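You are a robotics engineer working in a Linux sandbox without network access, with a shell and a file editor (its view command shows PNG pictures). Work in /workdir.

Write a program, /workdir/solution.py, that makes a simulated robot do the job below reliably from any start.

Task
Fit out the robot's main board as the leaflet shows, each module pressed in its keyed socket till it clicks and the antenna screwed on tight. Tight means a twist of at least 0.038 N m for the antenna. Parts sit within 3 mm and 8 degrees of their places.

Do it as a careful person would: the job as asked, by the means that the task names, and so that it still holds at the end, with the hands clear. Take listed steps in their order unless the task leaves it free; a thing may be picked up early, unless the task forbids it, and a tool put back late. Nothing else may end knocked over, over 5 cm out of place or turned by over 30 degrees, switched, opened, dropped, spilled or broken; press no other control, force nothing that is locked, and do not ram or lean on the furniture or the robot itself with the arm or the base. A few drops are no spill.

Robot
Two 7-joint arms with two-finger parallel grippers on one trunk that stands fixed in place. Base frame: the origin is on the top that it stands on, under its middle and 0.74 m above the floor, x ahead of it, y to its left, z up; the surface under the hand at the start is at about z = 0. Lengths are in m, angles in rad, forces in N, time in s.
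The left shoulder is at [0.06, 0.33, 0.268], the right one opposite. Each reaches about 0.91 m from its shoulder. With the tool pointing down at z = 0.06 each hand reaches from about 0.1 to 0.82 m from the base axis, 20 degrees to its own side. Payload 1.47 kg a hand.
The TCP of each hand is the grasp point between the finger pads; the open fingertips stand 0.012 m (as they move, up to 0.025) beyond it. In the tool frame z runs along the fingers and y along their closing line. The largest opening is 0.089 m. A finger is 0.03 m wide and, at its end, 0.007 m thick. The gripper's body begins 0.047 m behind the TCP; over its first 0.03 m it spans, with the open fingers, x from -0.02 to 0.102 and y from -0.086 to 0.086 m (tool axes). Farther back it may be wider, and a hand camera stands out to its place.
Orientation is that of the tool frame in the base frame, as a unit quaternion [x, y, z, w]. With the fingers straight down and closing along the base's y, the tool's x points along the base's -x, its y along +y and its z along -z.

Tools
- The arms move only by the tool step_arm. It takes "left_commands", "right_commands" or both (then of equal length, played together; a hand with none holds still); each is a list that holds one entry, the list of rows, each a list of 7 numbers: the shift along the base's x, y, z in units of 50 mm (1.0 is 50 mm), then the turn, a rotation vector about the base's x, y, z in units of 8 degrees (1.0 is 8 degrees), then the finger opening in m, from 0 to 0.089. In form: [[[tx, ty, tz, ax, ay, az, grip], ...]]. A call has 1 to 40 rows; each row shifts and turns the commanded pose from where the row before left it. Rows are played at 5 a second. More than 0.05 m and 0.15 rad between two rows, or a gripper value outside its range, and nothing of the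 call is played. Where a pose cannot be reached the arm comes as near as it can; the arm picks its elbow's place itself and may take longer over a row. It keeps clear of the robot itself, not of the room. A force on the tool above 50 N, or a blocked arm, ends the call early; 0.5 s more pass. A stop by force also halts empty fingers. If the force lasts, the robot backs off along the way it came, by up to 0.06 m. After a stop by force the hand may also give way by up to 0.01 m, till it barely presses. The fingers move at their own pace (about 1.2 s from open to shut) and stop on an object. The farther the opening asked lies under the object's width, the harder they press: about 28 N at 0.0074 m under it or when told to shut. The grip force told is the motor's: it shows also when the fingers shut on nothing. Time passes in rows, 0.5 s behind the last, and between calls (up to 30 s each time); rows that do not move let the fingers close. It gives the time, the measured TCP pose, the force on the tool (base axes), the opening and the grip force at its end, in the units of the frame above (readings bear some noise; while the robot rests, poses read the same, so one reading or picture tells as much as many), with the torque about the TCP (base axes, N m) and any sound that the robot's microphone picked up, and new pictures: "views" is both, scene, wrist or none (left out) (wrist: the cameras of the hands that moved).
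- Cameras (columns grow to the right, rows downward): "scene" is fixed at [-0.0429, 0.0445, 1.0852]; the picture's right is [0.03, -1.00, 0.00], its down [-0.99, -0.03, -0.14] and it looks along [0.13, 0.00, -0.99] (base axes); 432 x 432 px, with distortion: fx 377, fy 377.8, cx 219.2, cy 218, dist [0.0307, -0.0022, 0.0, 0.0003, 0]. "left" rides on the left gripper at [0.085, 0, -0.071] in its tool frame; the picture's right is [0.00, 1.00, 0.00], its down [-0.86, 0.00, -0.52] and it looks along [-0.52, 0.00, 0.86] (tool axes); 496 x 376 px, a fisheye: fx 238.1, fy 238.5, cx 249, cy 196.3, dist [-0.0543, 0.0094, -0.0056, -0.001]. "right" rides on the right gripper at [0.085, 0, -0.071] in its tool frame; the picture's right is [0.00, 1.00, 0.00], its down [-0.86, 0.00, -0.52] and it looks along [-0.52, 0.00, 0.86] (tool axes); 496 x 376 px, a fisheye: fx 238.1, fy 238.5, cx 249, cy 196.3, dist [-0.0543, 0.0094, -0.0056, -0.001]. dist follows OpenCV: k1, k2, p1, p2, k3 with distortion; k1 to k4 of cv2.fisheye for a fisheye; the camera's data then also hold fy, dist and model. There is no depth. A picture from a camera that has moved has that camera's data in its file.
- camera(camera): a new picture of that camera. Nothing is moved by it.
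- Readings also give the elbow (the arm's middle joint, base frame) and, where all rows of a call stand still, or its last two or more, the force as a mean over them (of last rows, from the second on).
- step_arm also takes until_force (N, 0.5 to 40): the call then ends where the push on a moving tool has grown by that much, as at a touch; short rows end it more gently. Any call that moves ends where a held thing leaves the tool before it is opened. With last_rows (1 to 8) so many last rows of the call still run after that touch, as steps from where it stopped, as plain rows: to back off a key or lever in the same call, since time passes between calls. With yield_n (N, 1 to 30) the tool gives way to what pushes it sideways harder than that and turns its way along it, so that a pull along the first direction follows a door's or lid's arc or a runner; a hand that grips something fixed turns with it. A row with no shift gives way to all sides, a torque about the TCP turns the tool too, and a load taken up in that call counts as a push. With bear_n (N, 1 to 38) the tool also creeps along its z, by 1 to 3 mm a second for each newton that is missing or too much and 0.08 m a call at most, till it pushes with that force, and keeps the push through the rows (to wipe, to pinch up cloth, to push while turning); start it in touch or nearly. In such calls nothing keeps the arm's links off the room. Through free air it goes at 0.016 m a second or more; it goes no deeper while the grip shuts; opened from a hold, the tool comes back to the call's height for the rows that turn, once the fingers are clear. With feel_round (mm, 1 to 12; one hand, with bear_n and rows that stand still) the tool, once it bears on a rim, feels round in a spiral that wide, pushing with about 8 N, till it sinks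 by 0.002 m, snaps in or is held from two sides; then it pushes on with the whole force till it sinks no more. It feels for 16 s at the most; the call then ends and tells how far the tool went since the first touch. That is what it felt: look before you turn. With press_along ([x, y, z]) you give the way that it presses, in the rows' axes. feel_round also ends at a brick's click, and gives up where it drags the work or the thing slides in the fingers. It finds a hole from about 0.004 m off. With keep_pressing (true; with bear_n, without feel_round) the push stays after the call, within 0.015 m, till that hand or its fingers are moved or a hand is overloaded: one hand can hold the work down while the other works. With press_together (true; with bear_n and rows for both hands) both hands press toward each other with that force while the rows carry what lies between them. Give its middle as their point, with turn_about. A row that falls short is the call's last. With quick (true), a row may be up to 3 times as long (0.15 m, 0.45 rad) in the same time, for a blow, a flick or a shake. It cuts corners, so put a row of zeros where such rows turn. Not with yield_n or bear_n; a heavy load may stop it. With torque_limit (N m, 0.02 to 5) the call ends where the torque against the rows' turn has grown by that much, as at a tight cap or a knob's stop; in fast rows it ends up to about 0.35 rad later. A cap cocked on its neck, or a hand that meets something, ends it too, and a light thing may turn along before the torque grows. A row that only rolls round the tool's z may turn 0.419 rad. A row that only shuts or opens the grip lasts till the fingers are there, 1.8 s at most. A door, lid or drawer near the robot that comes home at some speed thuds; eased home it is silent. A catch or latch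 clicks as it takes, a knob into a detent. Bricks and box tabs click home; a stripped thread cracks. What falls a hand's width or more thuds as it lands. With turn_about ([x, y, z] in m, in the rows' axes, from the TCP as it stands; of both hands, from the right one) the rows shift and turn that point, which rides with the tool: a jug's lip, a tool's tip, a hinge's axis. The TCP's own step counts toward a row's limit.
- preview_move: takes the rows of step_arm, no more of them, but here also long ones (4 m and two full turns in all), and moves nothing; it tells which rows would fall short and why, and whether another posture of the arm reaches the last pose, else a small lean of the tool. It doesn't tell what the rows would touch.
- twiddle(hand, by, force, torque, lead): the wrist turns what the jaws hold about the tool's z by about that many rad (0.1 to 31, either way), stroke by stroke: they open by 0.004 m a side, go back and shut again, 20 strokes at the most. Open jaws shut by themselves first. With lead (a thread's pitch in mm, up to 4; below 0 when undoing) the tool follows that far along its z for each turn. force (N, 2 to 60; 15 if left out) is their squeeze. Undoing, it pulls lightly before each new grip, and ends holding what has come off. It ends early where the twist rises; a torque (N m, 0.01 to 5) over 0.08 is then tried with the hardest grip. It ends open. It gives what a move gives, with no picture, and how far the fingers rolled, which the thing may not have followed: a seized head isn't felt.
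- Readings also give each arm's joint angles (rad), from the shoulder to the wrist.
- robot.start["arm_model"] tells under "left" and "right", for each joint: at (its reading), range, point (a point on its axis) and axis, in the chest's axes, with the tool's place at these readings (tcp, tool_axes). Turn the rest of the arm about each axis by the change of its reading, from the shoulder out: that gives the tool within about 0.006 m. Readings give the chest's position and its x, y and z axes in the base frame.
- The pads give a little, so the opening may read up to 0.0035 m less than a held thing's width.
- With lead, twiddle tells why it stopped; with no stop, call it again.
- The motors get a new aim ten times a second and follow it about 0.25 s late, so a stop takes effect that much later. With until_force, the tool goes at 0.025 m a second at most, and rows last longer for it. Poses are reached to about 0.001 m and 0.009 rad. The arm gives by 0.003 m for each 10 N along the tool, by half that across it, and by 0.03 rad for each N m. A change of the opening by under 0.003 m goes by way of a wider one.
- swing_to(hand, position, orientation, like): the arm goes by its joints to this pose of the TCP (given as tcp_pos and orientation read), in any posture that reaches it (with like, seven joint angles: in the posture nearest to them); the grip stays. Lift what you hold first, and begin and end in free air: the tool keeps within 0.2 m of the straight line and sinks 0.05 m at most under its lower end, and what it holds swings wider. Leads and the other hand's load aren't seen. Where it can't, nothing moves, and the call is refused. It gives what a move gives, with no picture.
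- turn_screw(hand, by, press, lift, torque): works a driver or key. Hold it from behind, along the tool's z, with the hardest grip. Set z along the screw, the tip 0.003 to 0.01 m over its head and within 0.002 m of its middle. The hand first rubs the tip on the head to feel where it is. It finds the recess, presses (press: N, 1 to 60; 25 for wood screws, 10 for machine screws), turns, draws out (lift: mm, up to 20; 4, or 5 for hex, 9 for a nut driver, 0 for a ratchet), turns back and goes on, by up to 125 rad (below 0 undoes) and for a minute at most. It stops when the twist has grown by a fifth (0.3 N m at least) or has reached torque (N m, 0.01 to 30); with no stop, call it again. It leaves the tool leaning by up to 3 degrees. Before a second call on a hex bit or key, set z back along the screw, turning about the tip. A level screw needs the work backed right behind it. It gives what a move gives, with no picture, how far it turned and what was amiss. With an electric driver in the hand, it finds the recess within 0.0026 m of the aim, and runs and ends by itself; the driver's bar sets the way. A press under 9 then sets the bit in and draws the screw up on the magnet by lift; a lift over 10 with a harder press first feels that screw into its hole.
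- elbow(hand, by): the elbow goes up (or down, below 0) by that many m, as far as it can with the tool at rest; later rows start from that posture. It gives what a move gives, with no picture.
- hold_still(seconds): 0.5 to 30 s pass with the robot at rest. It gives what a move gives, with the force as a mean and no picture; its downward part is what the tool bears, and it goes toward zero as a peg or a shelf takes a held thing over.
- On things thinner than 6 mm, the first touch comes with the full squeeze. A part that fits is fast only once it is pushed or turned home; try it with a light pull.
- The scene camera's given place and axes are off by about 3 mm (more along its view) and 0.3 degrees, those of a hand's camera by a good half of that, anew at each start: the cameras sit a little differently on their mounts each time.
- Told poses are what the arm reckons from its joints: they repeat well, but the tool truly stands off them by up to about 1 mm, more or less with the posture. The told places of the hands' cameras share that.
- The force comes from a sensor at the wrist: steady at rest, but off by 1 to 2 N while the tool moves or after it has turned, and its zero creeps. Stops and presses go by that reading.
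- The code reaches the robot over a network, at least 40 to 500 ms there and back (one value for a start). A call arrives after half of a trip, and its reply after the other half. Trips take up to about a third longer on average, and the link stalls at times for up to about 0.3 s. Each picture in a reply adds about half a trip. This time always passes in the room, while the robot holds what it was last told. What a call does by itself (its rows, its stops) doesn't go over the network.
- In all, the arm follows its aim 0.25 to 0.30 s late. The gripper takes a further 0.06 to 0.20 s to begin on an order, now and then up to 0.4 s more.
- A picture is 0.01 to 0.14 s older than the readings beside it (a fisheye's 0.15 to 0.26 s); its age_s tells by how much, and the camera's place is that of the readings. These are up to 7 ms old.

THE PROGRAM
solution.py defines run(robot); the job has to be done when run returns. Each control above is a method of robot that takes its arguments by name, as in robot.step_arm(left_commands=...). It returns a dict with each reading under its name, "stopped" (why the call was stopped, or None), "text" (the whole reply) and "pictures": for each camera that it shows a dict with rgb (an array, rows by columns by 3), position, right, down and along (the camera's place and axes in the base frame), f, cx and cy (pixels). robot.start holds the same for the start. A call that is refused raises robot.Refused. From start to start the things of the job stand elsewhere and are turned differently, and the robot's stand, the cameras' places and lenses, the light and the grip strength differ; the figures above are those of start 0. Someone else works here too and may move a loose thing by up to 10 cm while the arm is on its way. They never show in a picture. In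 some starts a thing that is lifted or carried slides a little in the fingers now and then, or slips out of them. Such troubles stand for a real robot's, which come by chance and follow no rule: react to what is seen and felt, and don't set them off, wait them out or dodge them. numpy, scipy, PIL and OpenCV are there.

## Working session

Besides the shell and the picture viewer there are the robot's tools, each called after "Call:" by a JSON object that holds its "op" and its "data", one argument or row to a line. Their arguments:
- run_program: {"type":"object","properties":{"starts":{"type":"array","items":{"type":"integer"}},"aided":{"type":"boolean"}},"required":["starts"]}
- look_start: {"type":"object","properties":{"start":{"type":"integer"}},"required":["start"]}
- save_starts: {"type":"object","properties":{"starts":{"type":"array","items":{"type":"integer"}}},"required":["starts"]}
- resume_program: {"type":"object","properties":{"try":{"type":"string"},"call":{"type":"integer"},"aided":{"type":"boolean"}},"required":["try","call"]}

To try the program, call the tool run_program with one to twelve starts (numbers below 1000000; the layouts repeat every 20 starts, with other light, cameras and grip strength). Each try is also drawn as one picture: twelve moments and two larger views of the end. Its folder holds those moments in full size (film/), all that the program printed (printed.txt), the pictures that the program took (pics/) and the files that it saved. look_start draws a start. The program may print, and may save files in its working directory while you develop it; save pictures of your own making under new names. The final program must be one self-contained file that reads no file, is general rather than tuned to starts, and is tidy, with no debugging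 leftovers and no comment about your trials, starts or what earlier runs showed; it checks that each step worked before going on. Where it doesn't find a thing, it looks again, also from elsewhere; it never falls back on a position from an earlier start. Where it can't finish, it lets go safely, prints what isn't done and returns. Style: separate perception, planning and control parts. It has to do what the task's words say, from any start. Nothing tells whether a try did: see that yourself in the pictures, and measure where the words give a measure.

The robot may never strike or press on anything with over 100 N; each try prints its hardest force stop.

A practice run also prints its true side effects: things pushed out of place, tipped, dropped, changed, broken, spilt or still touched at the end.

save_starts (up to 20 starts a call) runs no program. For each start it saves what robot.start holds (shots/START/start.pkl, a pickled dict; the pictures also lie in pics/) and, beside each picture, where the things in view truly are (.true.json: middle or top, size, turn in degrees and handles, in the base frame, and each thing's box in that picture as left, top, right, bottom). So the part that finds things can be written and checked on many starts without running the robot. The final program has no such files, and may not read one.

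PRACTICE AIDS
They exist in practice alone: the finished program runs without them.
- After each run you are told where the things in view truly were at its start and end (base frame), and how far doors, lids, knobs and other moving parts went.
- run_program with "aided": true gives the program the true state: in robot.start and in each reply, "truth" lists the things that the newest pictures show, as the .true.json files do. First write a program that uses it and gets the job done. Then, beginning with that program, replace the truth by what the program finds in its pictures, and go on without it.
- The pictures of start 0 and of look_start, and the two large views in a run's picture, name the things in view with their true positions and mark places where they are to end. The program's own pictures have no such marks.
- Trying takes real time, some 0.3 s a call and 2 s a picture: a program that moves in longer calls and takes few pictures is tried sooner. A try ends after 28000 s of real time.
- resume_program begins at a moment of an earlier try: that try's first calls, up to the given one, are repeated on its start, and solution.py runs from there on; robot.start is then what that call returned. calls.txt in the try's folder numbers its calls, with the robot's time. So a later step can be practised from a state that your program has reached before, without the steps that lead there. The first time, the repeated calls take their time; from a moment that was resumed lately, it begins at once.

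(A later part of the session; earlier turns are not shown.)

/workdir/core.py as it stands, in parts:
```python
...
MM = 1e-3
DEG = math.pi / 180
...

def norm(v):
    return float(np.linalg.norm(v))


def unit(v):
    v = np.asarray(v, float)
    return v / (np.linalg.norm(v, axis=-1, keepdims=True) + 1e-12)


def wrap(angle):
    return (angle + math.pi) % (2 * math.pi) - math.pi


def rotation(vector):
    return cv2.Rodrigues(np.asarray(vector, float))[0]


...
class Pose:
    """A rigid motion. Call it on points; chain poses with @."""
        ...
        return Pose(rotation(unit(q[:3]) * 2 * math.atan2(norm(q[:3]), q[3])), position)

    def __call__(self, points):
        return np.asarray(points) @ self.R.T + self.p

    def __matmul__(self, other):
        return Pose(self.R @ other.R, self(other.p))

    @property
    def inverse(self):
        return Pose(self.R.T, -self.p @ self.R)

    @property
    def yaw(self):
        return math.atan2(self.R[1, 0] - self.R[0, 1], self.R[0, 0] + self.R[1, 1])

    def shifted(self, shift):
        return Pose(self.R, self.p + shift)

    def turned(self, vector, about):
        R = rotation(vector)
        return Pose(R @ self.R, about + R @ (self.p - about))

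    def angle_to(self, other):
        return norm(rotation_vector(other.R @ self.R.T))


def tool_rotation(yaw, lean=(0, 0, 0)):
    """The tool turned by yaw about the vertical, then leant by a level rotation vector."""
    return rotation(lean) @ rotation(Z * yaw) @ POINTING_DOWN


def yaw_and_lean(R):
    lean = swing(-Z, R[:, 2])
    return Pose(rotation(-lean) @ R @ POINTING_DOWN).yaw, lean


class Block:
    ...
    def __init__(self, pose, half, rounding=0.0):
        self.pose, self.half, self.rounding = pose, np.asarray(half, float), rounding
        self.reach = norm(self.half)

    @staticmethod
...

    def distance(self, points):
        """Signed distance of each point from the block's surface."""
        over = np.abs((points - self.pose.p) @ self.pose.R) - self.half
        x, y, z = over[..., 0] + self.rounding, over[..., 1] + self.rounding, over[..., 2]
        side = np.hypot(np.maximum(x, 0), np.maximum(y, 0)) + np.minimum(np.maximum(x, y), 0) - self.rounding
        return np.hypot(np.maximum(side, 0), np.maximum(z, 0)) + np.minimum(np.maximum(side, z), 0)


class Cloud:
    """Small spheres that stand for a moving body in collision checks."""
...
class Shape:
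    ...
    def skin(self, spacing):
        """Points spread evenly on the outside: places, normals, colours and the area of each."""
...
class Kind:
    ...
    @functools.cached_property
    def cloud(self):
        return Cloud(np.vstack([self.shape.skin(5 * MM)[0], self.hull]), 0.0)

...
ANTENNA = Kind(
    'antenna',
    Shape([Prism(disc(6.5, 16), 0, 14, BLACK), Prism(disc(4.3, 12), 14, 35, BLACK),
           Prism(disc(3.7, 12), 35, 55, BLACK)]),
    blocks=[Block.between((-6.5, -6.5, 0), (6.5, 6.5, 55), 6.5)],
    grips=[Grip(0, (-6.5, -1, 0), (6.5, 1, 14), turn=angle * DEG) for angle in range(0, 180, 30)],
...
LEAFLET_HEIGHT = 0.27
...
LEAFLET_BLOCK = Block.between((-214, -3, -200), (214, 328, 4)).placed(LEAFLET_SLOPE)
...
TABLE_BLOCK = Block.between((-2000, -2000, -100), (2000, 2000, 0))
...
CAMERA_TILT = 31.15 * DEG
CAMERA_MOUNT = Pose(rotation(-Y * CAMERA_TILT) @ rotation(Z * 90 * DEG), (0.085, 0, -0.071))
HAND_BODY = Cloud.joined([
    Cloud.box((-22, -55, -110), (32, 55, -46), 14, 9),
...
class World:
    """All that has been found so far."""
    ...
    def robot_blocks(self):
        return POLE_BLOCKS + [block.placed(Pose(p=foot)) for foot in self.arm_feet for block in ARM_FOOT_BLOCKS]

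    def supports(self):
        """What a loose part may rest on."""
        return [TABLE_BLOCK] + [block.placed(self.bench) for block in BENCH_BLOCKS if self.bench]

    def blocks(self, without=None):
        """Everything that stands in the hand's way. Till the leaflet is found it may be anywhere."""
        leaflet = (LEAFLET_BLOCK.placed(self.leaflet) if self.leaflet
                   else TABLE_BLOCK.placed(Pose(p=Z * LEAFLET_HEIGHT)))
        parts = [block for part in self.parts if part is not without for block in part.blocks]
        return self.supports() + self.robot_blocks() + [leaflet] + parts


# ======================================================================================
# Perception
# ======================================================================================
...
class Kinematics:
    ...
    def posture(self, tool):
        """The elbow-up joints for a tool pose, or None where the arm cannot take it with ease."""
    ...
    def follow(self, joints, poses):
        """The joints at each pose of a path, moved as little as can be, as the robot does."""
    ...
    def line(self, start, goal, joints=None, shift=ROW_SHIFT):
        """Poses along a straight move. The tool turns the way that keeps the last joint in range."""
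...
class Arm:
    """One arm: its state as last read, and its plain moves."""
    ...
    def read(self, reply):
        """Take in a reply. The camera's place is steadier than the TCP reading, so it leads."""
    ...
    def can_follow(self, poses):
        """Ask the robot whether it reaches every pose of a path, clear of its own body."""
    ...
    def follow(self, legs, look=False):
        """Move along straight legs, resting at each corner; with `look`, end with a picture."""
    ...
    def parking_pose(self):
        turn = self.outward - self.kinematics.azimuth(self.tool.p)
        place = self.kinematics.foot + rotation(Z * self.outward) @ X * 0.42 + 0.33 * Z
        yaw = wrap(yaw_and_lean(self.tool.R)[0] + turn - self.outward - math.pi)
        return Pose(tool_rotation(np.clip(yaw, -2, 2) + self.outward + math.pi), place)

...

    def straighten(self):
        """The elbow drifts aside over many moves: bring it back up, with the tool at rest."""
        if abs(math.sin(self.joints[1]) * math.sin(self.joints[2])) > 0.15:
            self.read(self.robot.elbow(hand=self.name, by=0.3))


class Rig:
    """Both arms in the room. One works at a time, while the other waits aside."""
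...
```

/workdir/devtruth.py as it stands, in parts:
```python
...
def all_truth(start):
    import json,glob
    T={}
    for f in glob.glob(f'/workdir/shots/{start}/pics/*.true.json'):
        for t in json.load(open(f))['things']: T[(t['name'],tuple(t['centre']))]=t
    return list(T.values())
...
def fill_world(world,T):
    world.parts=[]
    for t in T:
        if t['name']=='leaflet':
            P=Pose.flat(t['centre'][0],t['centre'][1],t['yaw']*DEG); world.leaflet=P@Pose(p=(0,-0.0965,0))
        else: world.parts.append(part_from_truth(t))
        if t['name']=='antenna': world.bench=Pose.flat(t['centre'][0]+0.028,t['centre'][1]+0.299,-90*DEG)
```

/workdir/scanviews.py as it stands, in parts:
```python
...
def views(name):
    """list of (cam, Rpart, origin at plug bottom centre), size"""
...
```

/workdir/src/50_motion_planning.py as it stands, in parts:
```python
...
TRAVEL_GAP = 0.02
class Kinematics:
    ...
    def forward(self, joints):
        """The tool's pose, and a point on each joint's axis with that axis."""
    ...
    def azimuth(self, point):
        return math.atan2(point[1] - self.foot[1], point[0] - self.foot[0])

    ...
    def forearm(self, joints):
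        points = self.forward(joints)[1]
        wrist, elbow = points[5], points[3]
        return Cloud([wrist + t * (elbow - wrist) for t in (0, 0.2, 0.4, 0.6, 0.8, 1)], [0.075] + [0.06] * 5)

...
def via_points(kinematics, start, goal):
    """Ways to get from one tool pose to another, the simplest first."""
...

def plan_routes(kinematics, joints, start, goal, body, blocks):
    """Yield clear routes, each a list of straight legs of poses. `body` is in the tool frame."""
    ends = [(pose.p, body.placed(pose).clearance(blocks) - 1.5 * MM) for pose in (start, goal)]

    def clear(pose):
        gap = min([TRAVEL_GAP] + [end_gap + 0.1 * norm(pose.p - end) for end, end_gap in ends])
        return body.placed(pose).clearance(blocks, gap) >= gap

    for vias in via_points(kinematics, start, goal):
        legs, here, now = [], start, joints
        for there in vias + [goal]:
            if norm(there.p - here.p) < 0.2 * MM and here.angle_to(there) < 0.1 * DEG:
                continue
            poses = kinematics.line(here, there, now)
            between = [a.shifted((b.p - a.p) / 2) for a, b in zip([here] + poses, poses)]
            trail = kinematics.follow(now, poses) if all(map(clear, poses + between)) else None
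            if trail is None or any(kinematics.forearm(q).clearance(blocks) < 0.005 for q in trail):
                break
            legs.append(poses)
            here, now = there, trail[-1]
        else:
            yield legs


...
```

```bash
cd /workdir
cat > solution.py <<'E'
import os; os.environ['OPENBLAS_NUM_THREADS']='1'
import sys; sys.path.insert(0,'/workdir')
from core import *; from devtruth import *
from scipy.spatial.transform import Rotation as Rot
import pickle,time
np.set_printoptions(precision=3,suppress=True,linewidth=200)
def run(robot):
    D=pickle.load(open('/workdir/runs/013_start2/log.pkl','rb'))
    d=robot.step_arm(left_commands=[[[0]*6+[0.089]]],right_commands=[[[0]*6+[0.089]]],views='wrist')
    robot.start.update(d); robot.start['arm_model']=D['start']['arm_model']
    rig=Rig(robot); fill_world(rig.world,all_truth(2)); a=rig.arms[0]; K=a.kinematics
    def go(p,yaw=90): a.follow([K.line(a.tool,Pose(tool_rotation(yaw*DEG),p),a.joints)]); print('go',a.joints,a.reply['left_elbow'],a.reply['time_s'])
    def sw():
        like=K.posture(a.tool)
        a.read(robot.swing_to(hand='left',position=list(a.tool.p),orientation=list(Rot.from_matrix(a.tool.R).as_quat()),like=list(like))); print('swing',like,a.joints,a.reply['time_s'],a.tool.p)
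    def el(by=0.3): a.read(robot.elbow(hand='left',by=by)); print('elbow',a.joints,a.reply['left_elbow'],a.reply['time_s'],a.tool.p,a.reply['text'][-200:])
    go([0.3,-0.1,0.2]); sw(); go([0.25,-0.25,0.2]); el(-0.08); el(); el(); el(-0.08); sw(); el(-0.1); go([0.3,0.1,0.2]); el(); sw()
E
```

```text
(no output)
```

Call:
{"op": "resume_program", "data": {
  "try": "runs/013_start2",
  "call": 62
}}

```text
start 2: the program ran to its end; ended at 298 s after 13 calls; force stops 0; side effects: none; picture: runs/015_start2/film.png
truly, at the start (base frame, m): gyro module middle [0.016, 0.108, 0.008], turned 66.0 degrees; processor board middle [0.324, -0.277, 0.015], turned 178.0 degrees; fuse middle [0.109, 0.19, 0.004], turned -97.0 degrees; fuse middle [0.168, 0.112, 0.014], turned 154.0 degrees; relay middle [0.173, -0.406, 0.014], turned -113.0 degrees; capacitor middle [0.026, -0.248, 0.023], turned -25.0 degrees; capacitor middle [0.354, -0.128, 0.023], turned -73.0 degrees; driver card middle [0.228, 0.12, 0.011], turned 84.0 degrees; driver card middle [0.352, 0.355, 0.021], turned 170.0 degrees; driver card middle [0.084, 0.005, 0.021], turned 37.0 degrees; driver card middle [0.081, 0.166, 0.021], turned -136.0 degrees; radio module middle [0.218, -0.413, 0.013], turned -167.0 degrees; antenna middle [0.202, -0.299, 0.038], turned -90.0 degrees; leaflet middle [0.495, 0.014, 0.133], turned -91.0 degrees
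truly, at the end (base frame, m): gyro module middle [0.016, 0.108, 0.008], turned 66.0 degrees; processor board middle [0.324, -0.277, 0.015], turned 178.0 degrees; fuse middle [0.109, 0.19, 0.004], turned -97.0 degrees; fuse middle [0.168, 0.112, 0.014], turned 154.0 degrees; relay middle [0.173, -0.406, 0.014], turned -113.0 degrees; capacitor middle [0.026, -0.248, 0.023], turned -25.0 degrees; capacitor middle [0.354, -0.128, 0.023], turned -73.0 degrees; driver card middle [0.228, 0.12, 0.011], turned 84.0 degrees; driver card middle [0.084, 0.005, 0.021], turned 37.0 degrees; driver card middle [0.081, 0.166, 0.021], turned -136.0 degrees; radio module middle [0.218, -0.413, 0.013], turned -167.0 degrees; antenna middle [0.202, -0.299, 0.038], turned -90.0 degrees; leaflet middle [0.495, 0.014, 0.133], turned -91.0 degrees
  0.133 -0.635  1.998  0.098  1.042 -0.585] [0.0831, 0.247, 0.5529] 273.8
swing [ 1.061  0.105  0.     2.001  0.006  1.039 -0.515] [ 1.079  0.103 -0.019  2.002  0.009  1.038 -0.517] 275.5 [ 0.299 -0.1    0.2  ]
go [ 1.201  0.508  0.07   1.438 -0.035  1.199 -0.298] [0.1251, 0.1529, 0.499] 277.4
elbow [ 0.452  0.977  1.358  1.377 -0.944  1.504  0.169] [0.2619, 0.1751, 0.4229] 279.5 [ 0.251 -0.251  0.2  ] ngles: [0.707, -1.148, -0.995, 1.873, -0.956, 1.925, -1.185]
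right_elbow: [-0.106, -0.53, 0.4141]
chest position: [0.0001, -0.0, 0.2679]
chest axes: [[1.0, 0.0, 0.0], [0.0, 1.0, 0.0], [0.0, 0.0, 1.0]]
elbow [ 1.07   0.517  0.243  1.435 -0.126  1.204 -0.246] [0.1401, 0.158, 0.498] 281.5 [ 0.25 -0.25  0.2 ] ngles: [0.707, -1.148, -0.997, 1.873, -0.956, 1.925, -1.185]
right_elbow: [-0.106, -0.53, 0.4141]
chest position: [0.0001, -0.0, 0.2679]
chest axes: [[1.0, 0.0, 0.0], [0.0, 1.0, 0.0], [0.0, 0.0, 1.0]]
elbow [ 1.068  0.518  0.246  1.436 -0.127  1.204 -0.244] [0.1403, 0.158, 0.4971] 282.5 [ 0.25 -0.25  0.2 ] ngles: [0.707, -1.148, -0.995, 1.873, -0.956, 1.925, -1.185]
right_elbow: [-0.106, -0.53, 0.4141]
chest position: [0.0001, -0.0, 0.2679]
chest axes: [[1.0, 0.0, 0.0], [0.0, 1.0, 0.0], [0.0, 0.0, 1.0]]
elbow [ 0.454  0.97   1.351  1.377 -0.939  1.501  0.168] [0.2612, 0.175, 0.4241] 284.5 [ 0.25 -0.25  0.2 ] ngles: [0.707, -1.148, -0.995, 1.873, -0.956, 1.925, -1.185]
right_elbow: [-0.106, -0.53, 0.4141]
chest position: [0.0001, -0.0, 0.2679]
chest axes: [[1.0, 0.0, 0.0], [0.0, 1.0, 0.0], [0.0, 0.0, 1.0]]
swing [ 1.254  0.503  0.     1.441  0.002  1.197 -0.32 ] [ 1.244  0.504  0.012  1.436 -0.009  1.201 -0.316] 286.9 [ 0.25  -0.25   0.201]
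elbow [ 0.436  1.059  1.463  1.374 -1.051  1.573  0.208] [0.272, 0.1739, 0.4069] 289.2 [ 0.25  -0.25   0.201] ngles: [0.707, -1.148, -0.997, 1.873, -0.956, 1.925, -1.185]
right_elbow: [-0.106, -0.53, 0.4141]
chest position: [0.0001, -0.0, 0.2679]
chest axes: [[1.0, 0.0, 0.0], [0.0, 1.0, 0.0], [0.0, 0.0, 1.0]]
go [-0.904  1.292  2.084  2.449 -1.     1.658  0.073] [0.2661, 0.5179, 0.3741] 291.7
elbow [-1.901  0.485  2.702  2.545 -0.23   1.054 -0.609] [0.0501, 0.4269, 0.5491] 293.7 [0.3   0.1   0.199] ngles: [0.707, -1.148, -0.997, 1.873, -0.955, 1.925, -1.185]
right_elbow: [-0.106, -0.53, 0.4141]
chest position: [0.0001, -0.0, 0.2679]
chest axes: [[1.0, 0.0, 0.0], [0.0, 1.0, 0.0], [0.0, 0.0, 1.0]]
swing [ 0.765 -0.441  0.     2.55  -0.     1.033 -0.806] [ 0.752 -0.44   0.012  2.548  0.003  1.033 -0.808] 298.0 [0.3 0.1 0.2]
```

```bash
cd /workdir
python3 - <<'E'
s=open('/workdir/src/10_geometry.py').read()
i=s.index('    def distance(self, points):')
s=s[:i].rstrip()+'''


class Obstacles:
    """Many blocks, stacked so that distances to all of them come at once."""

    def __init__(self, blocks):
        self.blocks = list(blocks)
        self.R = np.array([block.pose.R for block in self.blocks])
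        self.p = np.array([block.pose.p for block in self.blocks])[:, None]
        self.half = np.array([block.half for block in self.blocks])[:, None]
        self.rounding = np.array([block.rounding for block in self.blocks])[:, None]

    def distances(self, points, which=slice(None)):
        """Signed distances, by block and point."""
        over = np.abs((np.reshape(points, (-1, 3)) - self.p[which]) @ self.R[which]) - self.half[which]
        rounding = self.rounding[which]
        x, y, z = over[..., 0] + rounding, over[..., 1] + rounding, over[..., 2]
        side = np.hypot(np.maximum(x, 0), np.maximum(y, 0)) + np.minimum(np.maximum(x, y), 0) - rounding
        return np.hypot(np.maximum(side, 0), np.maximum(z, 0)) + np.minimum(np.maximum(side, z), 0)


class Body:
    """A moving body in collision checks: groups of small spheres, each (centres, radius)."""

    def __init__(self, groups):
        self.groups = [(np.reshape(points, (-1, 3)), radius) for points, radius in groups]
        self.middles = np.array([points.mean(axis=0) for points, _ in self.groups])
        self.reaches = np.array([np.linalg.norm(points - middle, axis=1).max() + radius
                                 for (points, radius), middle in zip(self.groups, self.middles)])

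    @staticmethod
    def box(low, high, spacing, radius=0.0):
        """Spheres on the surface of a box given in mm."""
        low, high = np.array(low, float) + radius, np.array(high, float) - radius
        axes = [np.linspace(a, b, math.ceil(abs(b - a) / spacing) + 1) for a, b in zip(low, high)]
        points = np.array(list(itertools.product(*axes)))
        outer = (np.isclose(points, low) | np.isclose(points, high)).any(axis=1)
        return Body([(points[outer] * MM, radius * MM)])

    def __add__(self, other):
        return Body(self.groups + other.groups)

    def placed(self, pose):
        return Body([(pose(points), radius) for points, radius in self.groups])

    def clearance(self, obstacles, pose=Pose(), enough=0.05, hopeless=-np.inf):
        """The smallest gap to any obstacle, capped at `enough`. Gives up once it is under `hopeless`."""
        bounds = obstacles.distances(pose(self.middles)) - self.reaches
        gap = enough
        for group in np.argsort(bounds.min(axis=0)):
            near = np.flatnonzero(bounds[:, group] < gap)
            if not len(near) or gap < hopeless:
                break
            points, radius = self.groups[group]
            gap = min(gap, float(obstacles.distances(pose(points), near).min()) - radius)
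        return gap

    def clears(self, obstacles, pose, gap):
        return self.clearance(obstacles, pose, gap, gap) >= gap
'''
s=s.replace('''        self.reach = norm(self.half)
''','')
s=s.replace('''def norm(v):
    return float(np.linalg.norm(v))''','''def norm(v):
    return math.sqrt(v @ v)''')
open('/workdir/src/10_geometry.py','w').write(s)

s=open('/workdir/src/20_models.py').read()
s=s.replace('''    def cloud(self):
        return Cloud(np.vstack([self.shape.skin(5 * MM)[0], self.hull]), 0.0)''','''    def body(self):
        return Body([(np.vstack([self.shape.skin(5 * MM)[0], self.hull]), 0.0)])''')
i=s.index('HAND_BODY = ')
s=s[:i]+'''PALM = (Body.box((-22, -55, -110), (32, 55, -46), 14, 9)
        + Body.box((-40, -50, -152), (40, 50, -100), 20, 14)
        + Body.box((-59, -22, -120), (-25, 22, -80), 14, 8)
        + Body.box((-20, -15, -15), (20, 15, 15), 9, 6).placed(Pose(rotation(-Y * CAMERA_TILT), (0.0905, 0, -0.082)))
        + Body([([(x * MM, 0, (x / 2 - 135) * MM) for x in range(30, 90, 12)], 14 * MM),
                ([(0, 0, -z * MM) for z in range(165, 280, 22)], 50 * MM)]))


def fingertip(opening):
    """How far beyond the TCP the fingertips stand: the fingers swing on an arc."""
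    return -0.0299 + math.sqrt(0.055 ** 2 - (opening / 2 - 0.009) ** 2)


@functools.lru_cache(maxsize=None)
def hand_body_mm(opening):
    gap, tip = opening / 2, fingertip(opening * MM) / MM
    finger = (Body.box((-15, gap, tip - 12), (15, gap + 7, tip), 4)
              + Body.box((-15, gap, tip - 38), (15, gap + 7, tip - 12), 6)
              + Body.box((-9, gap + 4, tip - 40), (9, gap + 14, tip - 11), 6, 2)
              + Body.box((-16, gap + 2, tip - 54), (16, gap + 24, tip - 36), 8, 5)
              + Body.box((-13, gap + 14, tip - 68), (13, gap + 36, tip - 48), 8, 5)
              + Body.box((-11, gap + 30, tip - 95), (11, min(gap + 52, 88), tip - 62), 10, 6))
    return finger + finger.placed(Pose(rotation(Z * math.pi))) + PALM


def hand_body(opening):
    return hand_body_mm(round(opening / MM))
'''
open('/workdir/src/20_models.py','w').write(s)

s=open('/workdir/src/25_world.py').read()
i=s.index('    def blocks(self, without=None):')
s=s[:i]+'''    def blocks(self, without=None):
        """Everything known that stands in the hand's way."""
        leaflet = [LEAFLET_BLOCK.placed(self.leaflet)] if self.leaflet else []
        parts = [block for part in self.parts if part is not without for block in part.blocks]
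        return self.supports() + self.robot_blocks() + leaflet + parts

    def unexplored(self):
        """Till the leaflet is found it may stand anywhere, so the hands keep above its height."""
        return [] if self.leaflet else [TABLE_BLOCK.placed(Pose(p=Z * LEAFLET_HEIGHT))]
'''
open('/workdir/src/25_world.py','w').write(s)

s=open('/workdir/src/50_motion_planning.py').read()
s=s.replace('''        return Cloud([wrist + t * (elbow - wrist) for t in (0, 0.2, 0.4, 0.6, 0.8, 1)], [0.075] + [0.06] * 5)''',
'''        return Body([(wrist, 0.075), (np.linspace(wrist, elbow, 6), 0.06)])''')
i=s.index('def plan_routes(')
s=s[:i]+'''def plan_routes(kinematics, joints, start, goal, body, obstacles):
    """Yield clear routes, each a list of straight legs of poses. `body` is in the tool frame."""
    ends = [(pose.p, body.clearance(obstacles, pose) - 1.5 * MM) for pose in (start, goal)]

    def clear(pose):
        return body.clears(obstacles, pose, min([TRAVEL_GAP] + [gap + 0.1 * norm(pose.p - end) for end, gap in ends]))

    for vias in via_points(kinematics, start, goal):
        legs, here, now = [], start, joints
        for there in vias + [goal]:
            if norm(there.p - here.p) < 0.2 * MM and here.angle_to(there) < 0.1 * DEG:
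                continue
            poses = kinematics.line(here, there, now)
            between = [a.shifted((b.p - a.p) * t) for a, b in zip([here] + poses, poses) for t in (0.33, 0.67)]
            trail = kinematics.follow(now, poses) if all(map(clear, poses + between)) else None
            if trail is None or any(kinematics.forearm(q).clearance(obstacles) < 0.005 for q in trail):
                break
            legs.append(poses)
            here, now = there, trail[-1]
        else:
            yield legs


def arm_fits(kinematics, tool, obstacles):
    """Whether the arm can hold the tool there with its forearm clear."""
    joints = kinematics.posture(tool)
    return joints is not None and kinematics.forearm(joints).clearance(obstacles) > 0.015


@functools.lru_cache(maxsize=None)
def camera_places():
    """Ways to face a target: the tool's yaw and rotation, the direction to the camera, a cost."""
    rays = unit([(right, down, 1) for right in (-0.7, -0.35, 0, 0.35, 0.7) for down in (-0.6, -0.3, 0)])
    places = []
    for yaw, pitch in itertools.product(np.arange(0, 360, 30) * DEG, np.array([0, -20, 20]) * DEG):
        R = tool_rotation(yaw, rotation(Z * yaw) @ Y * pitch)
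        places += [(yaw, R, -R @ CAMERA_MOUNT.R @ ray, abs(pitch) + abs(ray[0])) for ray in rays]
    return [np.array(column) for column in zip(*[place for place in places if place[2][2] > math.cos(52 * DEG)])]


def plan_views(kinematics, tool, body, target, distance, cameras, obstacles, screens):
    """Yield (cost, tool pose) for seeing a target from another side than the cameras so far did."""
    yaws, rotations, sides, costs = (np.concatenate([column] * 3) for column in camera_places())
    farther = np.repeat([1, 1.3, 1.7], len(yaws) // 3)
    places = target + sides * (distance * farther)[:, None] - rotations @ CAMERA_MOUNT.p
    offsets = places - kinematics.foot
    rolls = wrap(yaws - np.arctan2(offsets[:, 1], offsets[:, 0]) + math.pi)
    turns = np.abs(rolls - wrap(yaw_and_lean(tool.R)[0] - kinematics.azimuth(tool.p) + math.pi))
    if len(cameras):
        novelty = np.arccos(np.minimum((sides @ unit(np.array(cameras) - target).T).max(axis=1), 1))
        costs = costs + 4 * np.maximum(0, 1 - novelty / (50 * DEG))
    else:
        costs = costs + 4 * np.maximum(0, 0.85 - sides[:, 2])
    costs = costs + 3 * (farther - 1) + 0.6 * turns + np.linalg.norm(places - tool.p, axis=1)
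    possible = (obstacles.distances(places).min(axis=0) > 0.03) & (np.abs(rolls) < 2.95)
    for i in np.flatnonzero(possible)[np.argsort(costs[possible])]:
        pose = Pose(rotations[i], places[i])
        sight = target + np.arange(0.018, distance * farther[i], 0.004)[:, None] * sides[i]
        if (body.clears(obstacles, pose, TRAVEL_GAP) and screens.distances(sight).min() > 0.004
                and arm_fits(kinematics, pose, obstacles)):
            yield costs[i], pose
'''
open('/workdir/src/50_motion_planning.py','w').write(s)

s=open('/workdir/src/70_arm.py').read()
i=s.index('    def straighten(self):')
s=s[:i]+'''    @property
    def body(self):
        """The hand with what it holds, in the tool frame."""
        if self.held:
            return hand_body(self.width) + self.held.part.kind.body.placed(self.held.pose)
        return hand_body(max(self.width, self.opening))

    def straighten(self, obstacles, drift=0.7):
        """The elbow drifts aside over many moves: bring it back up where there is room to."""
        if abs(self.joints[2]) < drift:
            return
        posture, body = self.kinematics.posture(self.tool), self.body
        if posture is not None and all(body.clears(obstacles, self.kinematics.forward(joints)[0], TRAVEL_GAP)
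                                       for joints in np.linspace(self.joints, posture, 12)):
            try:
                return self.read(self.robot.swing_to(
                    hand=self.name, position=list(self.reply[f'{self.name}_tcp_pos']),
                    orientation=list(self.reply[f'{self.name}_orientation']), like=posture.tolist()))
            except self.robot.Refused:
                pass
        if abs(math.sin(self.joints[1]) * math.sin(self.joints[2])) > 0.35:
            self.read(self.robot.elbow(hand=self.name, by=0.3))
'''
open('/workdir/src/70_arm.py','w').write(s)
E
cat > src/75_rig.py <<'E'
class Rig:
    """Both arms in the room. One works at a time, while the other waits aside."""

    def __init__(self, robot):
        self.arms = [Arm(robot, 'left'), Arm(robot, 'right')]
        self.world = World([arm.kinematics.foot for arm in self.arms])

    def other(self, arm):
        return self.arms[arm is self.arms[0]]

    def obstacles(self, arm, without=None):
        """What the arm has to keep clear of, once the other one has gone aside."""
        return Obstacles(self.world.blocks(without) + self.world.unexplored() + self.other(arm).parked_blocks)

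    def route(self, arm, goal, obstacles, then=()):
        """A clear route to the goal from which the arm can also go on through the poses `then`."""
        for drift in (0.7, 0.15):
            arm.straighten(obstacles, drift)
            routes = plan_routes(arm.kinematics, arm.joints, arm.tool, goal, arm.body, obstacles)
            for legs in itertools.islice(routes, 2):
                poses = [pose for leg in legs for pose in leg] + list(then)
                if not poses or arm.can_follow(poses):
                    return legs
        return None

    def park(self, arm):
        """Send an arm aside. Returns whether it is there."""
        if not arm.parked:
            other = self.other(arm)
            obstacles = Obstacles(self.world.blocks() + self.world.unexplored() + other.kinematics.blocks(other.joints))
            legs = self.route(arm, arm.parking_pose(), obstacles)
            if legs is not None:
                arm.follow(legs)
                arm.straighten(obstacles, drift=0.4)
        return arm.parked

    def travel(self, arm, goal, look=False, then=()):
        """Go to a tool pose by a clear route. Returns False, with the hand unmoved, if there is none."""
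        if not self.park(self.other(arm)):
            return False
        legs = self.route(arm, goal, self.obstacles(arm, arm.held and arm.held.part), then)
        if legs is not None:
            arm.follow(legs, look)
        return legs is not None

    def rise(self):
        """Lift both hands above the leaflet, wherever it stands."""
        for arm in self.arms:
            goal = arm.tool.shifted(Z * max(0.0, LEAFLET_HEIGHT + 0.05 - arm.tool.p[2]))
            arm.follow([arm.kinematics.line(arm.tool, goal)], look=True)

    def look_at(self, target, distance, earlier=(), arms=None):
        """Take a picture of a point, from another side than the earlier views. None if no arm can."""
        blocks = self.world.blocks()
        outside = Obstacles(blocks).distances(target)[:, 0] > 0
        screens = Obstacles(itertools.compress(blocks, outside))
        options = []
        for arm in arms or self.arms:
            poses = plan_views(arm.kinematics, arm.tool, arm.body, target, distance,
                               [view.camera.p for view in earlier], self.obstacles(arm), screens)
            options += [(cost + 1.5 * arm.parked, pose, arm) for cost, pose in itertools.islice(poses, 4)]
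        for _, pose, arm in sorted(options, key=lambda option: option[0]):
            if self.travel(arm, pose, look=True):
                return arm.view
        return None
E
python3 build.py
cat > collect.py <<'E'
import os; os.environ['OPENBLAS_NUM_THREADS']='1'
import sys; sys.path.insert(0,'/workdir')
from core import *; from devtruth import *
import pickle,time
np.set_printoptions(precision=3,suppress=True,linewidth=200)
def run(robot):
    rig=Rig(robot); log=[]; T={}; t0=time.time()
    def keep(tag,arm):
        r=arm.reply
        log.append(dict(tag=tag,arm=arm.name,pic=r['pictures'][arm.name],width=arm.width,joints={a.name:a.joints for a in rig.arms},truth=r['truth']))
        for t in r['truth']: T[(t['name'],tuple(t['centre']))]=t
        f.write('%s %s %s yaw %.0f %s %s real %.0f cpu %.0f\n'%(tag,arm.name,arm.tool.p,yaw_and_lean(arm.tool.R)[0]/DEG,arm.joints,r['time_s'],time.time()-t0,time.process_time())); f.flush()
    def look(tag,target,dist,earlier=()):
        try: v=rig.look_at(np.array(target),dist,earlier)
        except Setback as e: print('SETBACK',e); return None
        if v is None: print('NOVIEW',tag,target); return None
        keep(tag,[a for a in rig.arms if a.view is v][0]); return v
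    f=open('trace.txt','w')
    try:
        for t in robot.start['truth']: T[(t['name'],tuple(t['centre']))]=t
        rig.rise()
        for a in rig.arms: keep('rise',a)
        for y in (0.2,0.0,-0.2): look('high',(0.35,y,0),0.42)
        fill_world(rig.world,T.values()); B=rig.world.bench
        for i,x in enumerate((0.34,0.12,-0.12,-0.34)):
            for y in (0.15,-0.15)[::1 if i%2 else -1]: look('survey',B(np.array([x,y,0])),0.26)
        fill_world(rig.world,T.values())
        vs=[]
        for i in range(2):
            v=look('board',B(np.array([0,0,0.03])),0.15,vs); vs+=[v] if v else []
        for i,p in sorted(enumerate(rig.world.parts),key=lambda e:-e[1].middle[1]):
            vs=[]
            for k in range(3 if p.kind is not ANTENNA else 1):
                v=look(f'part {i} {p.kind.name}',p.middle,0.12,vs); vs+=[v] if v else []
    finally:
        pickle.dump(dict(log=log,truth=list(T.values()),start={k:v for k,v in robot.start.items() if k!='pictures'}),open('log.pkl','wb'))
        print(len(T),'things; real %.0f cpu %.0f'%(time.time()-t0,time.process_time()))
E
cp collect.py solution.py
```

```text
979 lines
```

Call:
{"op": "run_program", "data": {
  "starts": [1,2,5,6,7,10,11,15],
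  "aided": true
}}

```text
start 1: the program ran to its end; ended at 154 s after 105 calls; force stops 0; side effects: none; picture: runs/016_start1/film.png
truly, at the start (base frame, m): gyro module middle [0.291, -0.188, 0.012], turned -61.0 degrees; processor board middle [0.446, -0.181, 0.013], turned -140.0 degrees; fuse middle [0.428, 0.112, 0.004], turned 29.0 degrees; fuse middle [0.468, 0.285, 0.014], turned -42.0 degrees; relay middle [0.278, -0.436, 0.014], turned -101.0 degrees; capacitor middle [0.134, -0.166, 0.023], turned -178.0 degrees; capacitor middle [0.557, -0.229, 0.023], turned 63.0 degrees; driver card middle [0.228, 0.252, 0.006], turned -26.0 degrees; driver card middle [0.251, 0.176, 0.025], turned -13.0 degrees; driver card middle [0.359, 0.065, 0.021], turned -117.0 degrees; driver card middle [0.314, 0.07, 0.023], turned 17.0 degrees; radio module middle [0.202, -0.237, 0.011], turned -99.0 degrees; antenna middle [0.302, -0.349, 0.038], turned -90.0 degrees; leaflet middle [0.617, 0.039, 0.133], turned -85.0 degrees
truly, at the end (base frame, m): gyro module middle [0.291, -0.188, 0.012], turned -61.0 degrees; processor board middle [0.446, -0.181, 0.013], turned -140.0 degrees; fuse middle [0.428, 0.112, 0.004], turned 29.0 degrees; fuse middle [0.468, 0.285, 0.014], turned -42.0 degrees; relay middle [0.278, -0.436, 0.014], turned -101.0 degrees; capacitor middle [0.134, -0.166, 0.023], turned -178.0 degrees; capacitor middle [0.557, -0.229, 0.023], turned 63.0 degrees; driver card middle [0.251, 0.176, 0.025], turned -13.0 degrees; driver card middle [0.359, 0.065, 0.021], turned -117.0 degrees; driver card middle [0.314, 0.07, 0.023], turned 17.0 degrees; radio module middle [0.202, -0.237, 0.011], turned -99.0 degrees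; antenna middle [0.302, -0.349, 0.038], turned -90.0 degrees
NOVIEW part 1 processor board [ 0.446 -0.181  0.013]
NOVIEW part 1 processor board [ 0.446 -0.181  0.013]
NOVIEW part 1 processor board [ 0.446 -0.181  0.013]
14 things; real 180 cpu 9

start 2: the program ran to its end; ended at 177 s after 74 calls; force stops 0; side effects: none; picture: runs/016_start2/film.png
truly, at the start (base frame, m): gyro module middle [0.016, 0.108, 0.008], turned 66.0 degrees; processor board middle [0.324, -0.277, 0.015], turned 178.0 degrees; fuse middle [0.109, 0.19, 0.004], turned -97.0 degrees; fuse middle [0.168, 0.112, 0.014], turned 154.0 degrees; relay middle [0.173, -0.406, 0.014], turned -113.0 degrees; capacitor middle [0.026, -0.248, 0.023], turned -25.0 degrees; capacitor middle [0.354, -0.128, 0.023], turned -73.0 degrees; driver card middle [0.228, 0.12, 0.011], turned 84.0 degrees; driver card middle [0.352, 0.355, 0.021], turned 170.0 degrees; driver card middle [0.084, 0.005, 0.021], turned 37.0 degrees; driver card middle [0.081, 0.166, 0.021], turned -136.0 degrees; radio module middle [0.218, -0.413, 0.013], turned -167.0 degrees; antenna middle [0.202, -0.299, 0.038], turned -90.0 degrees; leaflet middle [0.495, 0.014, 0.133], turned -91.0 degrees
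truly, at the end (base frame, m): gyro module middle [0.016, 0.108, 0.008], turned 66.0 degrees; processor board middle [0.324, -0.277, 0.015], turned 178.0 degrees; fuse middle [0.109, 0.19, 0.004], turned -97.0 degrees; fuse middle [0.168, 0.112, 0.014], turned 154.0 degrees; relay middle [0.173, -0.406, 0.014], turned -113.0 degrees; capacitor middle [0.026, -0.248, 0.023], turned -25.0 degrees; capacitor middle [0.354, -0.128, 0.023], turned -73.0 degrees; driver card middle [0.228, 0.12, 0.011], turned 84.0 degrees; driver card middle [0.352, 0.355, 0.021], turned 170.0 degrees; driver card middle [0.084, 0.005, 0.021], turned 37.0 degrees; driver card middle [0.081, 0.166, 0.021], turned -136.0 degrees; radio module middle [0.218, -0.413, 0.013], turned -167.0 degrees; antenna middle [0.202, -0.299, 0.038], turned -90.0 degrees; leaflet middle [0.495, 0.014, 0.133], turned -91.0 degrees
NOVIEW part 2 fuse [0.109 0.19  0.004]
NOVIEW part 2 fuse [0.109 0.19  0.004]
NOVIEW part 2 fuse [0.109 0.19  0.004]
NOVIEW part 10 driver card [0.081 0.166 0.021]
NOVIEW part 10 driver card [0.081 0.166 0.021]
NOVIEW part 10 driver card [0.081 0.166 0.021]
NOVIEW part 7 driver card [0.228 0.12  0.011]
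NOVIEW part 7 driver card [0.228 0.12  0.011]
NOVIEW part 7 driver card [0.228 0.12  0.011]
NOVIEW part 3 fuse [0.168 0.112 0.014]
NOVIEW part 3 fuse [0.168 0.112 0.014]
NOVIEW part 3 fuse [0.168 0.112 0.014]
NOVIEW part 1 processor board [ 0.324 -0.277  0.015]
NOVIEW part 1 processor board [ 0.324 -0.277  0.015]
NOVIEW part 1 processor board [ 0.324 -0.277  0.015]
NOVIEW part 4 relay [ 0.173 -0.406  0.014]
NOVIEW part 4 relay [ 0.173 -0.406  0.014]
NOVIEW part 4 relay [ 0.173 -0.406  0.014]
NOVIEW part 11 radio module [ 0.218 -0.413  0.013]
NOVIEW part 11 radio module [ 0.218 -0.413  0.013]
NOVIEW part 11 radio module [ 0.218 -0.413  0.013]
14 things; real 242 cpu 58

start 5: the program ran to its end; ended at 161 s after 101 calls; force stops 0; side effects: none; picture: runs/016_start5/film.png
truly, at the start (base frame, m): gyro module middle [0.227, -0.169, 0.008], turned -62.0 degrees; processor board middle [0.17, -0.36, 0.013], turned 67.0 degrees; fuse middle [0.124, 0.196, 0.014], turned -70.0 degrees; fuse middle [0.408, 0.182, 0.014], turned -12.0 degrees; relay middle [0.425, -0.243, 0.014], turned 64.0 degrees; capacitor middle [0.299, -0.449, 0.023], turned 101.0 degrees; capacitor middle [0.238, -0.489, 0.023], turned -70.0 degrees; driver card middle [0.411, 0.282, 0.021], turned -97.0 degrees; driver card middle [0.091, -0.003, 0.021], turned 45.0 degrees; driver card middle [0.275, 0.077, 0.021], turned 94.0 degrees; driver card middle [0.324, 0.331, 0.021], turned -58.0 degrees; radio module middle [0.36, -0.467, 0.013], turned 94.0 degrees; antenna middle [0.252, -0.349, 0.038], turned -90.0 degrees; leaflet middle [0.569, 0.016, 0.133], turned -85.0 degrees
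truly, at the end (base frame, m): gyro module middle [0.227, -0.169, 0.008], turned -62.0 degrees; processor board middle [0.17, -0.36, 0.013], turned 67.0 degrees; fuse middle [0.124, 0.196, 0.014], turned -70.0 degrees; fuse middle [0.408, 0.182, 0.014], turned -12.0 degrees; relay middle [0.425, -0.243, 0.014], turned 64.0 degrees; capacitor middle [0.299, -0.449, 0.023], turned 101.0 degrees; capacitor middle [0.238, -0.489, 0.023], turned -70.0 degrees; driver card middle [0.411, 0.282, 0.021], turned -97.0 degrees; driver card middle [0.091, -0.003, 0.021], turned 45.0 degrees; driver card middle [0.275, 0.077, 0.021], turned 94.0 degrees; driver card middle [0.324, 0.331, 0.021], turned -58.0 degrees; radio module middle [0.36, -0.467, 0.013], turned 94.0 degrees; antenna middle [0.252, -0.349, 0.038], turned -90.0 degrees
NOVIEW part 1 processor board [ 0.17  -0.36   0.013]
NOVIEW part 1 processor board [ 0.17  -0.36   0.013]
NOVIEW part 1 processor board [ 0.17  -0.36   0.013]
14 things; real 205 cpu 8

start 6: the program ran to its end; ended at 197 s after 115 calls; force stops 0; side effects: none; picture: runs/016_start6/film.png
truly, at the start (base frame, m): gyro module middle [0.5, 0.219, 0.008], turned 159.0 degrees; processor board middle [0.164, -0.257, 0.013], turned -126.0 degrees; fuse middle [0.43, 0.214, 0.004], turned 92.0 degrees; fuse middle [0.481, 0.302, 0.014], turned -21.0 degrees; relay middle [0.479, -0.184, 0.014], turned -171.0 degrees; capacitor middle [0.195, -0.003, 0.012], turned 56.0 degrees; capacitor middle [0.283, -0.435, 0.023], turned 94.0 degrees; driver card middle [0.144, 0.203, 0.021], turned 137.0 degrees; driver card middle [0.163, 0.294, 0.021], turned -87.0 degrees; driver card middle [0.218, 0.102, 0.021],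 turned 157.0 degrees; driver card middle [0.205, 0.245, 0.021], turned 20.0 degrees; radio module middle [0.462, -0.096, 0.013], turned 115.0 degrees; antenna middle [0.302, -0.349, 0.038], turned -90.0 degrees; leaflet middle [0.634, -0.051, 0.133], turned -95.0 degrees
truly, at the end (base frame, m): gyro module middle [0.5, 0.219, 0.008], turned 159.0 degrees; processor board middle [0.164, -0.257, 0.013], turned -126.0 degrees; fuse middle [0.43, 0.214, 0.004], turned 92.0 degrees; fuse middle [0.481, 0.302, 0.014], turned -21.0 degrees; relay middle [0.479, -0.184, 0.014], turned -171.0 degrees; capacitor middle [0.195, -0.003, 0.012], turned 56.0 degrees; capacitor middle [0.283, -0.435, 0.023], turned 94.0 degrees; radio module middle [0.462, -0.096, 0.013], turned 115.0 degrees; antenna middle [0.302, -0.349, 0.038], turned -90.0 degrees; leaflet middle [0.634, -0.051, 0.133], turned -95.0 degrees
NOVIEW part 1 processor board [ 0.164 -0.257  0.013]
NOVIEW part 1 processor board [ 0.164 -0.257  0.013]
NOVIEW part 1 processor board [ 0.164 -0.257  0.013]
14 things; real 234 cpu 13

start 7: the program ran to its end; ended at 171 s after 100 calls; force stops 0; side effects: none; picture: runs/016_start7/film.png
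truly, at the start (base frame, m): gyro module middle [0.186, 0.08, 0.008], turned -141.0 degrees; processor board middle [0.342, -0.474, 0.013], turned -76.0 degrees; fuse middle [0.23, 0.32, 0.014], turned -12.0 degrees; fuse middle [0.311, 0.058, 0.014], turned -171.0 degrees; relay middle [0.431, -0.265, 0.011], turned -92.0 degrees; capacitor middle [0.179, -0.126, 0.023], turned 56.0 degrees; capacitor middle [0.464, -0.103, 0.023], turned 165.0 degrees; driver card middle [0.089, 0.132, 0.021], turned 49.0 degrees; driver card middle [0.434, 0.217, 0.006], turned -177.0 degrees; driver card middle [0.457, 0.327, 0.021], turned -113.0 degrees; driver card middle [0.462, 0.193, 0.021], turned 122.0 degrees; radio module middle [0.336, -0.163, 0.011], turned 73.0 degrees; antenna middle [0.302, -0.349, 0.038], turned -90.0 degrees; leaflet middle [0.61, 0.019, 0.133], turned -90.0 degrees
truly, at the end (base frame, m): gyro module middle [0.186, 0.08, 0.008], turned -141.0 degrees; processor board middle [0.342, -0.474, 0.013], turned -76.0 degrees; relay middle [0.431, -0.265, 0.011], turned -92.0 degrees; capacitor middle [0.179, -0.126, 0.023], turned 56.0 degrees; driver card middle [0.089, 0.132, 0.021], turned 49.0 degrees; driver card middle [0.434, 0.217, 0.006], turned -177.0 degrees; driver card middle [0.457, 0.327, 0.021], turned -113.0 degrees; radio module middle [0.336, -0.163, 0.011], turned 73.0 degrees; antenna middle [0.302, -0.349, 0.038], turned -90.0 degrees; leaflet middle [0.61, 0.019, 0.133], turned -90.0 degrees
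NOVIEW part 12 antenna [ 0.302 -0.349  0.038]
NOVIEW part 1 processor board [ 0.342 -0.474  0.013]
NOVIEW part 1 processor board [ 0.342 -0.474  0.013]
NOVIEW part 1 processor board [ 0.342 -0.474  0.013]
16 things; real 192 cpu 11

start 10: the program ran to its end; ended at 168 s after 103 calls; force stops 0; side effects: none; picture: runs/016_start10/film.png
truly, at the start (base frame, m): gyro module middle [0.359, -0.192, 0.012], turned 150.0 degrees; processor board middle [0.206, -0.171, 0.014], turned -1.0 degrees; fuse middle [0.401, 0.229, 0.004], turned -100.0 degrees; fuse middle [0.253, 0.339, 0.004], turned 16.0 degrees; relay middle [0.287, -0.166, 0.014], turned 134.0 degrees; capacitor middle [0.438, -0.381, 0.023], turned 25.0 degrees; capacitor middle [0.397, -0.284, 0.023], turned 176.0 degrees; driver card middle [0.186, 0.173, 0.023], turned -68.0 degrees; driver card middle [0.195, 0.084, 0.021], turned -172.0 degrees; driver card middle [0.084, -0.027, 0.021], turned 157.0 degrees; driver card middle [0.099, 0.074, 0.021], turned 46.0 degrees; radio module middle [0.234, -0.397, 0.013], turned -150.0 degrees; antenna middle [0.252, -0.349, 0.038], turned -90.0 degrees; leaflet middle [0.574, -0.085, 0.133], turned -97.0 degrees
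truly, at the end (base frame, m): gyro module middle [0.359, -0.192, 0.012], turned 150.0 degrees; processor board middle [0.206, -0.171, 0.014], turned -1.0 degrees; fuse middle [0.401, 0.229, 0.004], turned -100.0 degrees; fuse middle [0.253, 0.339, 0.004], turned 16.0 degrees; relay middle [0.287, -0.166, 0.014], turned 134.0 degrees; capacitor middle [0.438, -0.381, 0.023], turned 25.0 degrees; capacitor middle [0.397, -0.284, 0.023], turned 176.0 degrees; driver card middle [0.186, 0.173, 0.023], turned -68.0 degrees; driver card middle [0.195, 0.084, 0.021], turned -172.0 degrees; driver card middle [0.084, -0.027, 0.021], turned 157.0 degrees; driver card middle [0.099, 0.074, 0.021], turned 46.0 degrees; radio module middle [0.234, -0.397, 0.013], turned -150.0 degrees; antenna middle [0.252, -0.349, 0.038], turned -90.0 degrees
NOVIEW part 1 processor board [ 0.206 -0.171  0.014]
NOVIEW part 1 processor board [ 0.206 -0.171  0.014]
NOVIEW part 1 processor board [ 0.206 -0.171  0.014]
14 things; real 206 cpu 9

start 11: the program ran to its end; ended at 198 s after 109 calls; force stops 0; side effects: none; picture: runs/016_start11/film.png
truly, at the start (base frame, m): gyro module middle [0.359, 0.066, 0.008], turned -54.0 degrees; processor board middle [0.422, -0.263, 0.015], turned -90.0 degrees; fuse middle [0.485, -0.075, 0.014], turned 85.0 degrees; fuse middle [0.476, 0.104, 0.014], turned 179.0 degrees; relay middle [0.268, -0.465, 0.014], turned -129.0 degrees; capacitor middle [0.132, -0.216, 0.023], turned 94.0 degrees; capacitor middle [0.316, -0.166, 0.016], turned 0.0 degrees; driver card middle [0.093, 0.219, 0.021], turned -125.0 degrees; driver card middle [0.438, 0.314, 0.021], turned -81.0 degrees; driver card middle [0.142, 0.208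, 0.021], turned 169.0 degrees; driver card middle [0.46, 0.158, 0.021], turned 154.0 degrees; radio module middle [0.479, -0.347, 0.013], turned -64.0 degrees; antenna middle [0.302, -0.349, 0.038], turned -90.0 degrees; leaflet middle [0.628, -0.038, 0.133], turned -97.0 degrees
truly, at the end (base frame, m): gyro module middle [0.359, 0.066, 0.008], turned -54.0 degrees; processor board middle [0.422, -0.263, 0.015], turned -90.0 degrees; fuse middle [0.485, -0.075, 0.014], turned 85.0 degrees; fuse middle [0.476, 0.104, 0.014], turned 179.0 degrees; relay middle [0.268, -0.465, 0.014], turned -129.0 degrees; capacitor middle [0.132, -0.216, 0.023], turned 94.0 degrees; capacitor middle [0.316, -0.166, 0.016], turned 0.0 degrees; driver card middle [0.093, 0.219, 0.021], turned -125.0 degrees; driver card middle [0.438, 0.314, 0.021], turned -81.0 degrees; driver card middle [0.142, 0.208, 0.021], turned 169.0 degrees; driver card middle [0.46, 0.158, 0.021], turned 154.0 degrees; radio module middle [0.479, -0.347, 0.013], turned -64.0 degrees; antenna middle [0.302, -0.349, 0.038], turned -90.0 degrees
NOVIEW part 1 processor board [ 0.422 -0.263  0.015]
NOVIEW part 1 processor board [ 0.422 -0.263  0.015]
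NOVIEW part 1 processor board [ 0.422 -0.263  0.015]
14 things; real 203 cpu 13

start 15: the program ran to its end; ended at 152 s after 105 calls; force stops 0; side effects: none; picture: runs/016_start15/film.png
truly, at the start (base frame, m): gyro module middle [0.381, 0.17, 0.008], turned 35.0 degrees; processor board middle [0.38, -0.489, 0.013], turned -84.0 degrees; fuse middle [0.337, 0.296, 0.014], turned -19.0 degrees; fuse middle [0.278, 0.284, 0.014], turned 81.0 degrees; relay middle [0.376, -0.221, 0.014], turned 57.0 degrees; capacitor middle [0.442, -0.281, 0.023], turned 120.0 degrees; capacitor middle [0.381, 0.037, 0.023], turned -134.0 degrees; driver card middle [0.192, 0.039, 0.023], turned -90.0 degrees; driver card middle [0.261, 0.038, 0.025], turned 103.0 degrees; driver card middle [0.347, 0.25, 0.023], turned -16.0 degrees; driver card middle [0.12, -0.106, 0.021], turned -82.0 degrees; radio module middle [0.187, -0.416, 0.013], turned -75.0 degrees; antenna middle [0.252, -0.399, 0.038], turned -90.0 degrees; leaflet middle [0.537, -0.017, 0.133], turned -93.0 degrees
truly, at the end (base frame, m): gyro module middle [0.381, 0.17, 0.008], turned 35.0 degrees; processor board middle [0.38, -0.489, 0.013], turned -84.0 degrees; fuse middle [0.337, 0.296, 0.014], turned -19.0 degrees; fuse middle [0.278, 0.284, 0.014], turned 81.0 degrees; relay middle [0.376, -0.221, 0.014], turned 57.0 degrees; capacitor middle [0.442, -0.281, 0.023], turned 120.0 degrees; capacitor middle [0.381, 0.037, 0.023], turned -134.0 degrees; driver card middle [0.192, 0.039, 0.023], turned -90.0 degrees; driver card middle [0.261, 0.038, 0.025], turned 103.0 degrees; driver card middle [0.347, 0.25, 0.023], turned -16.0 degrees; driver card middle [0.12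, -0.106, 0.021], turned -82.0 degrees; radio module middle [0.187, -0.416, 0.013], turned -75.0 degrees; antenna middle [0.252, -0.399, 0.038], turned -90.0 degrees
NOVIEW part 1 processor board [ 0.38  -0.489  0.013]
NOVIEW part 1 processor board [ 0.38  -0.489  0.013]
NOVIEW part 1 processor board [ 0.38  -0.489  0.013]
14 things; real 176 cpu 8
```

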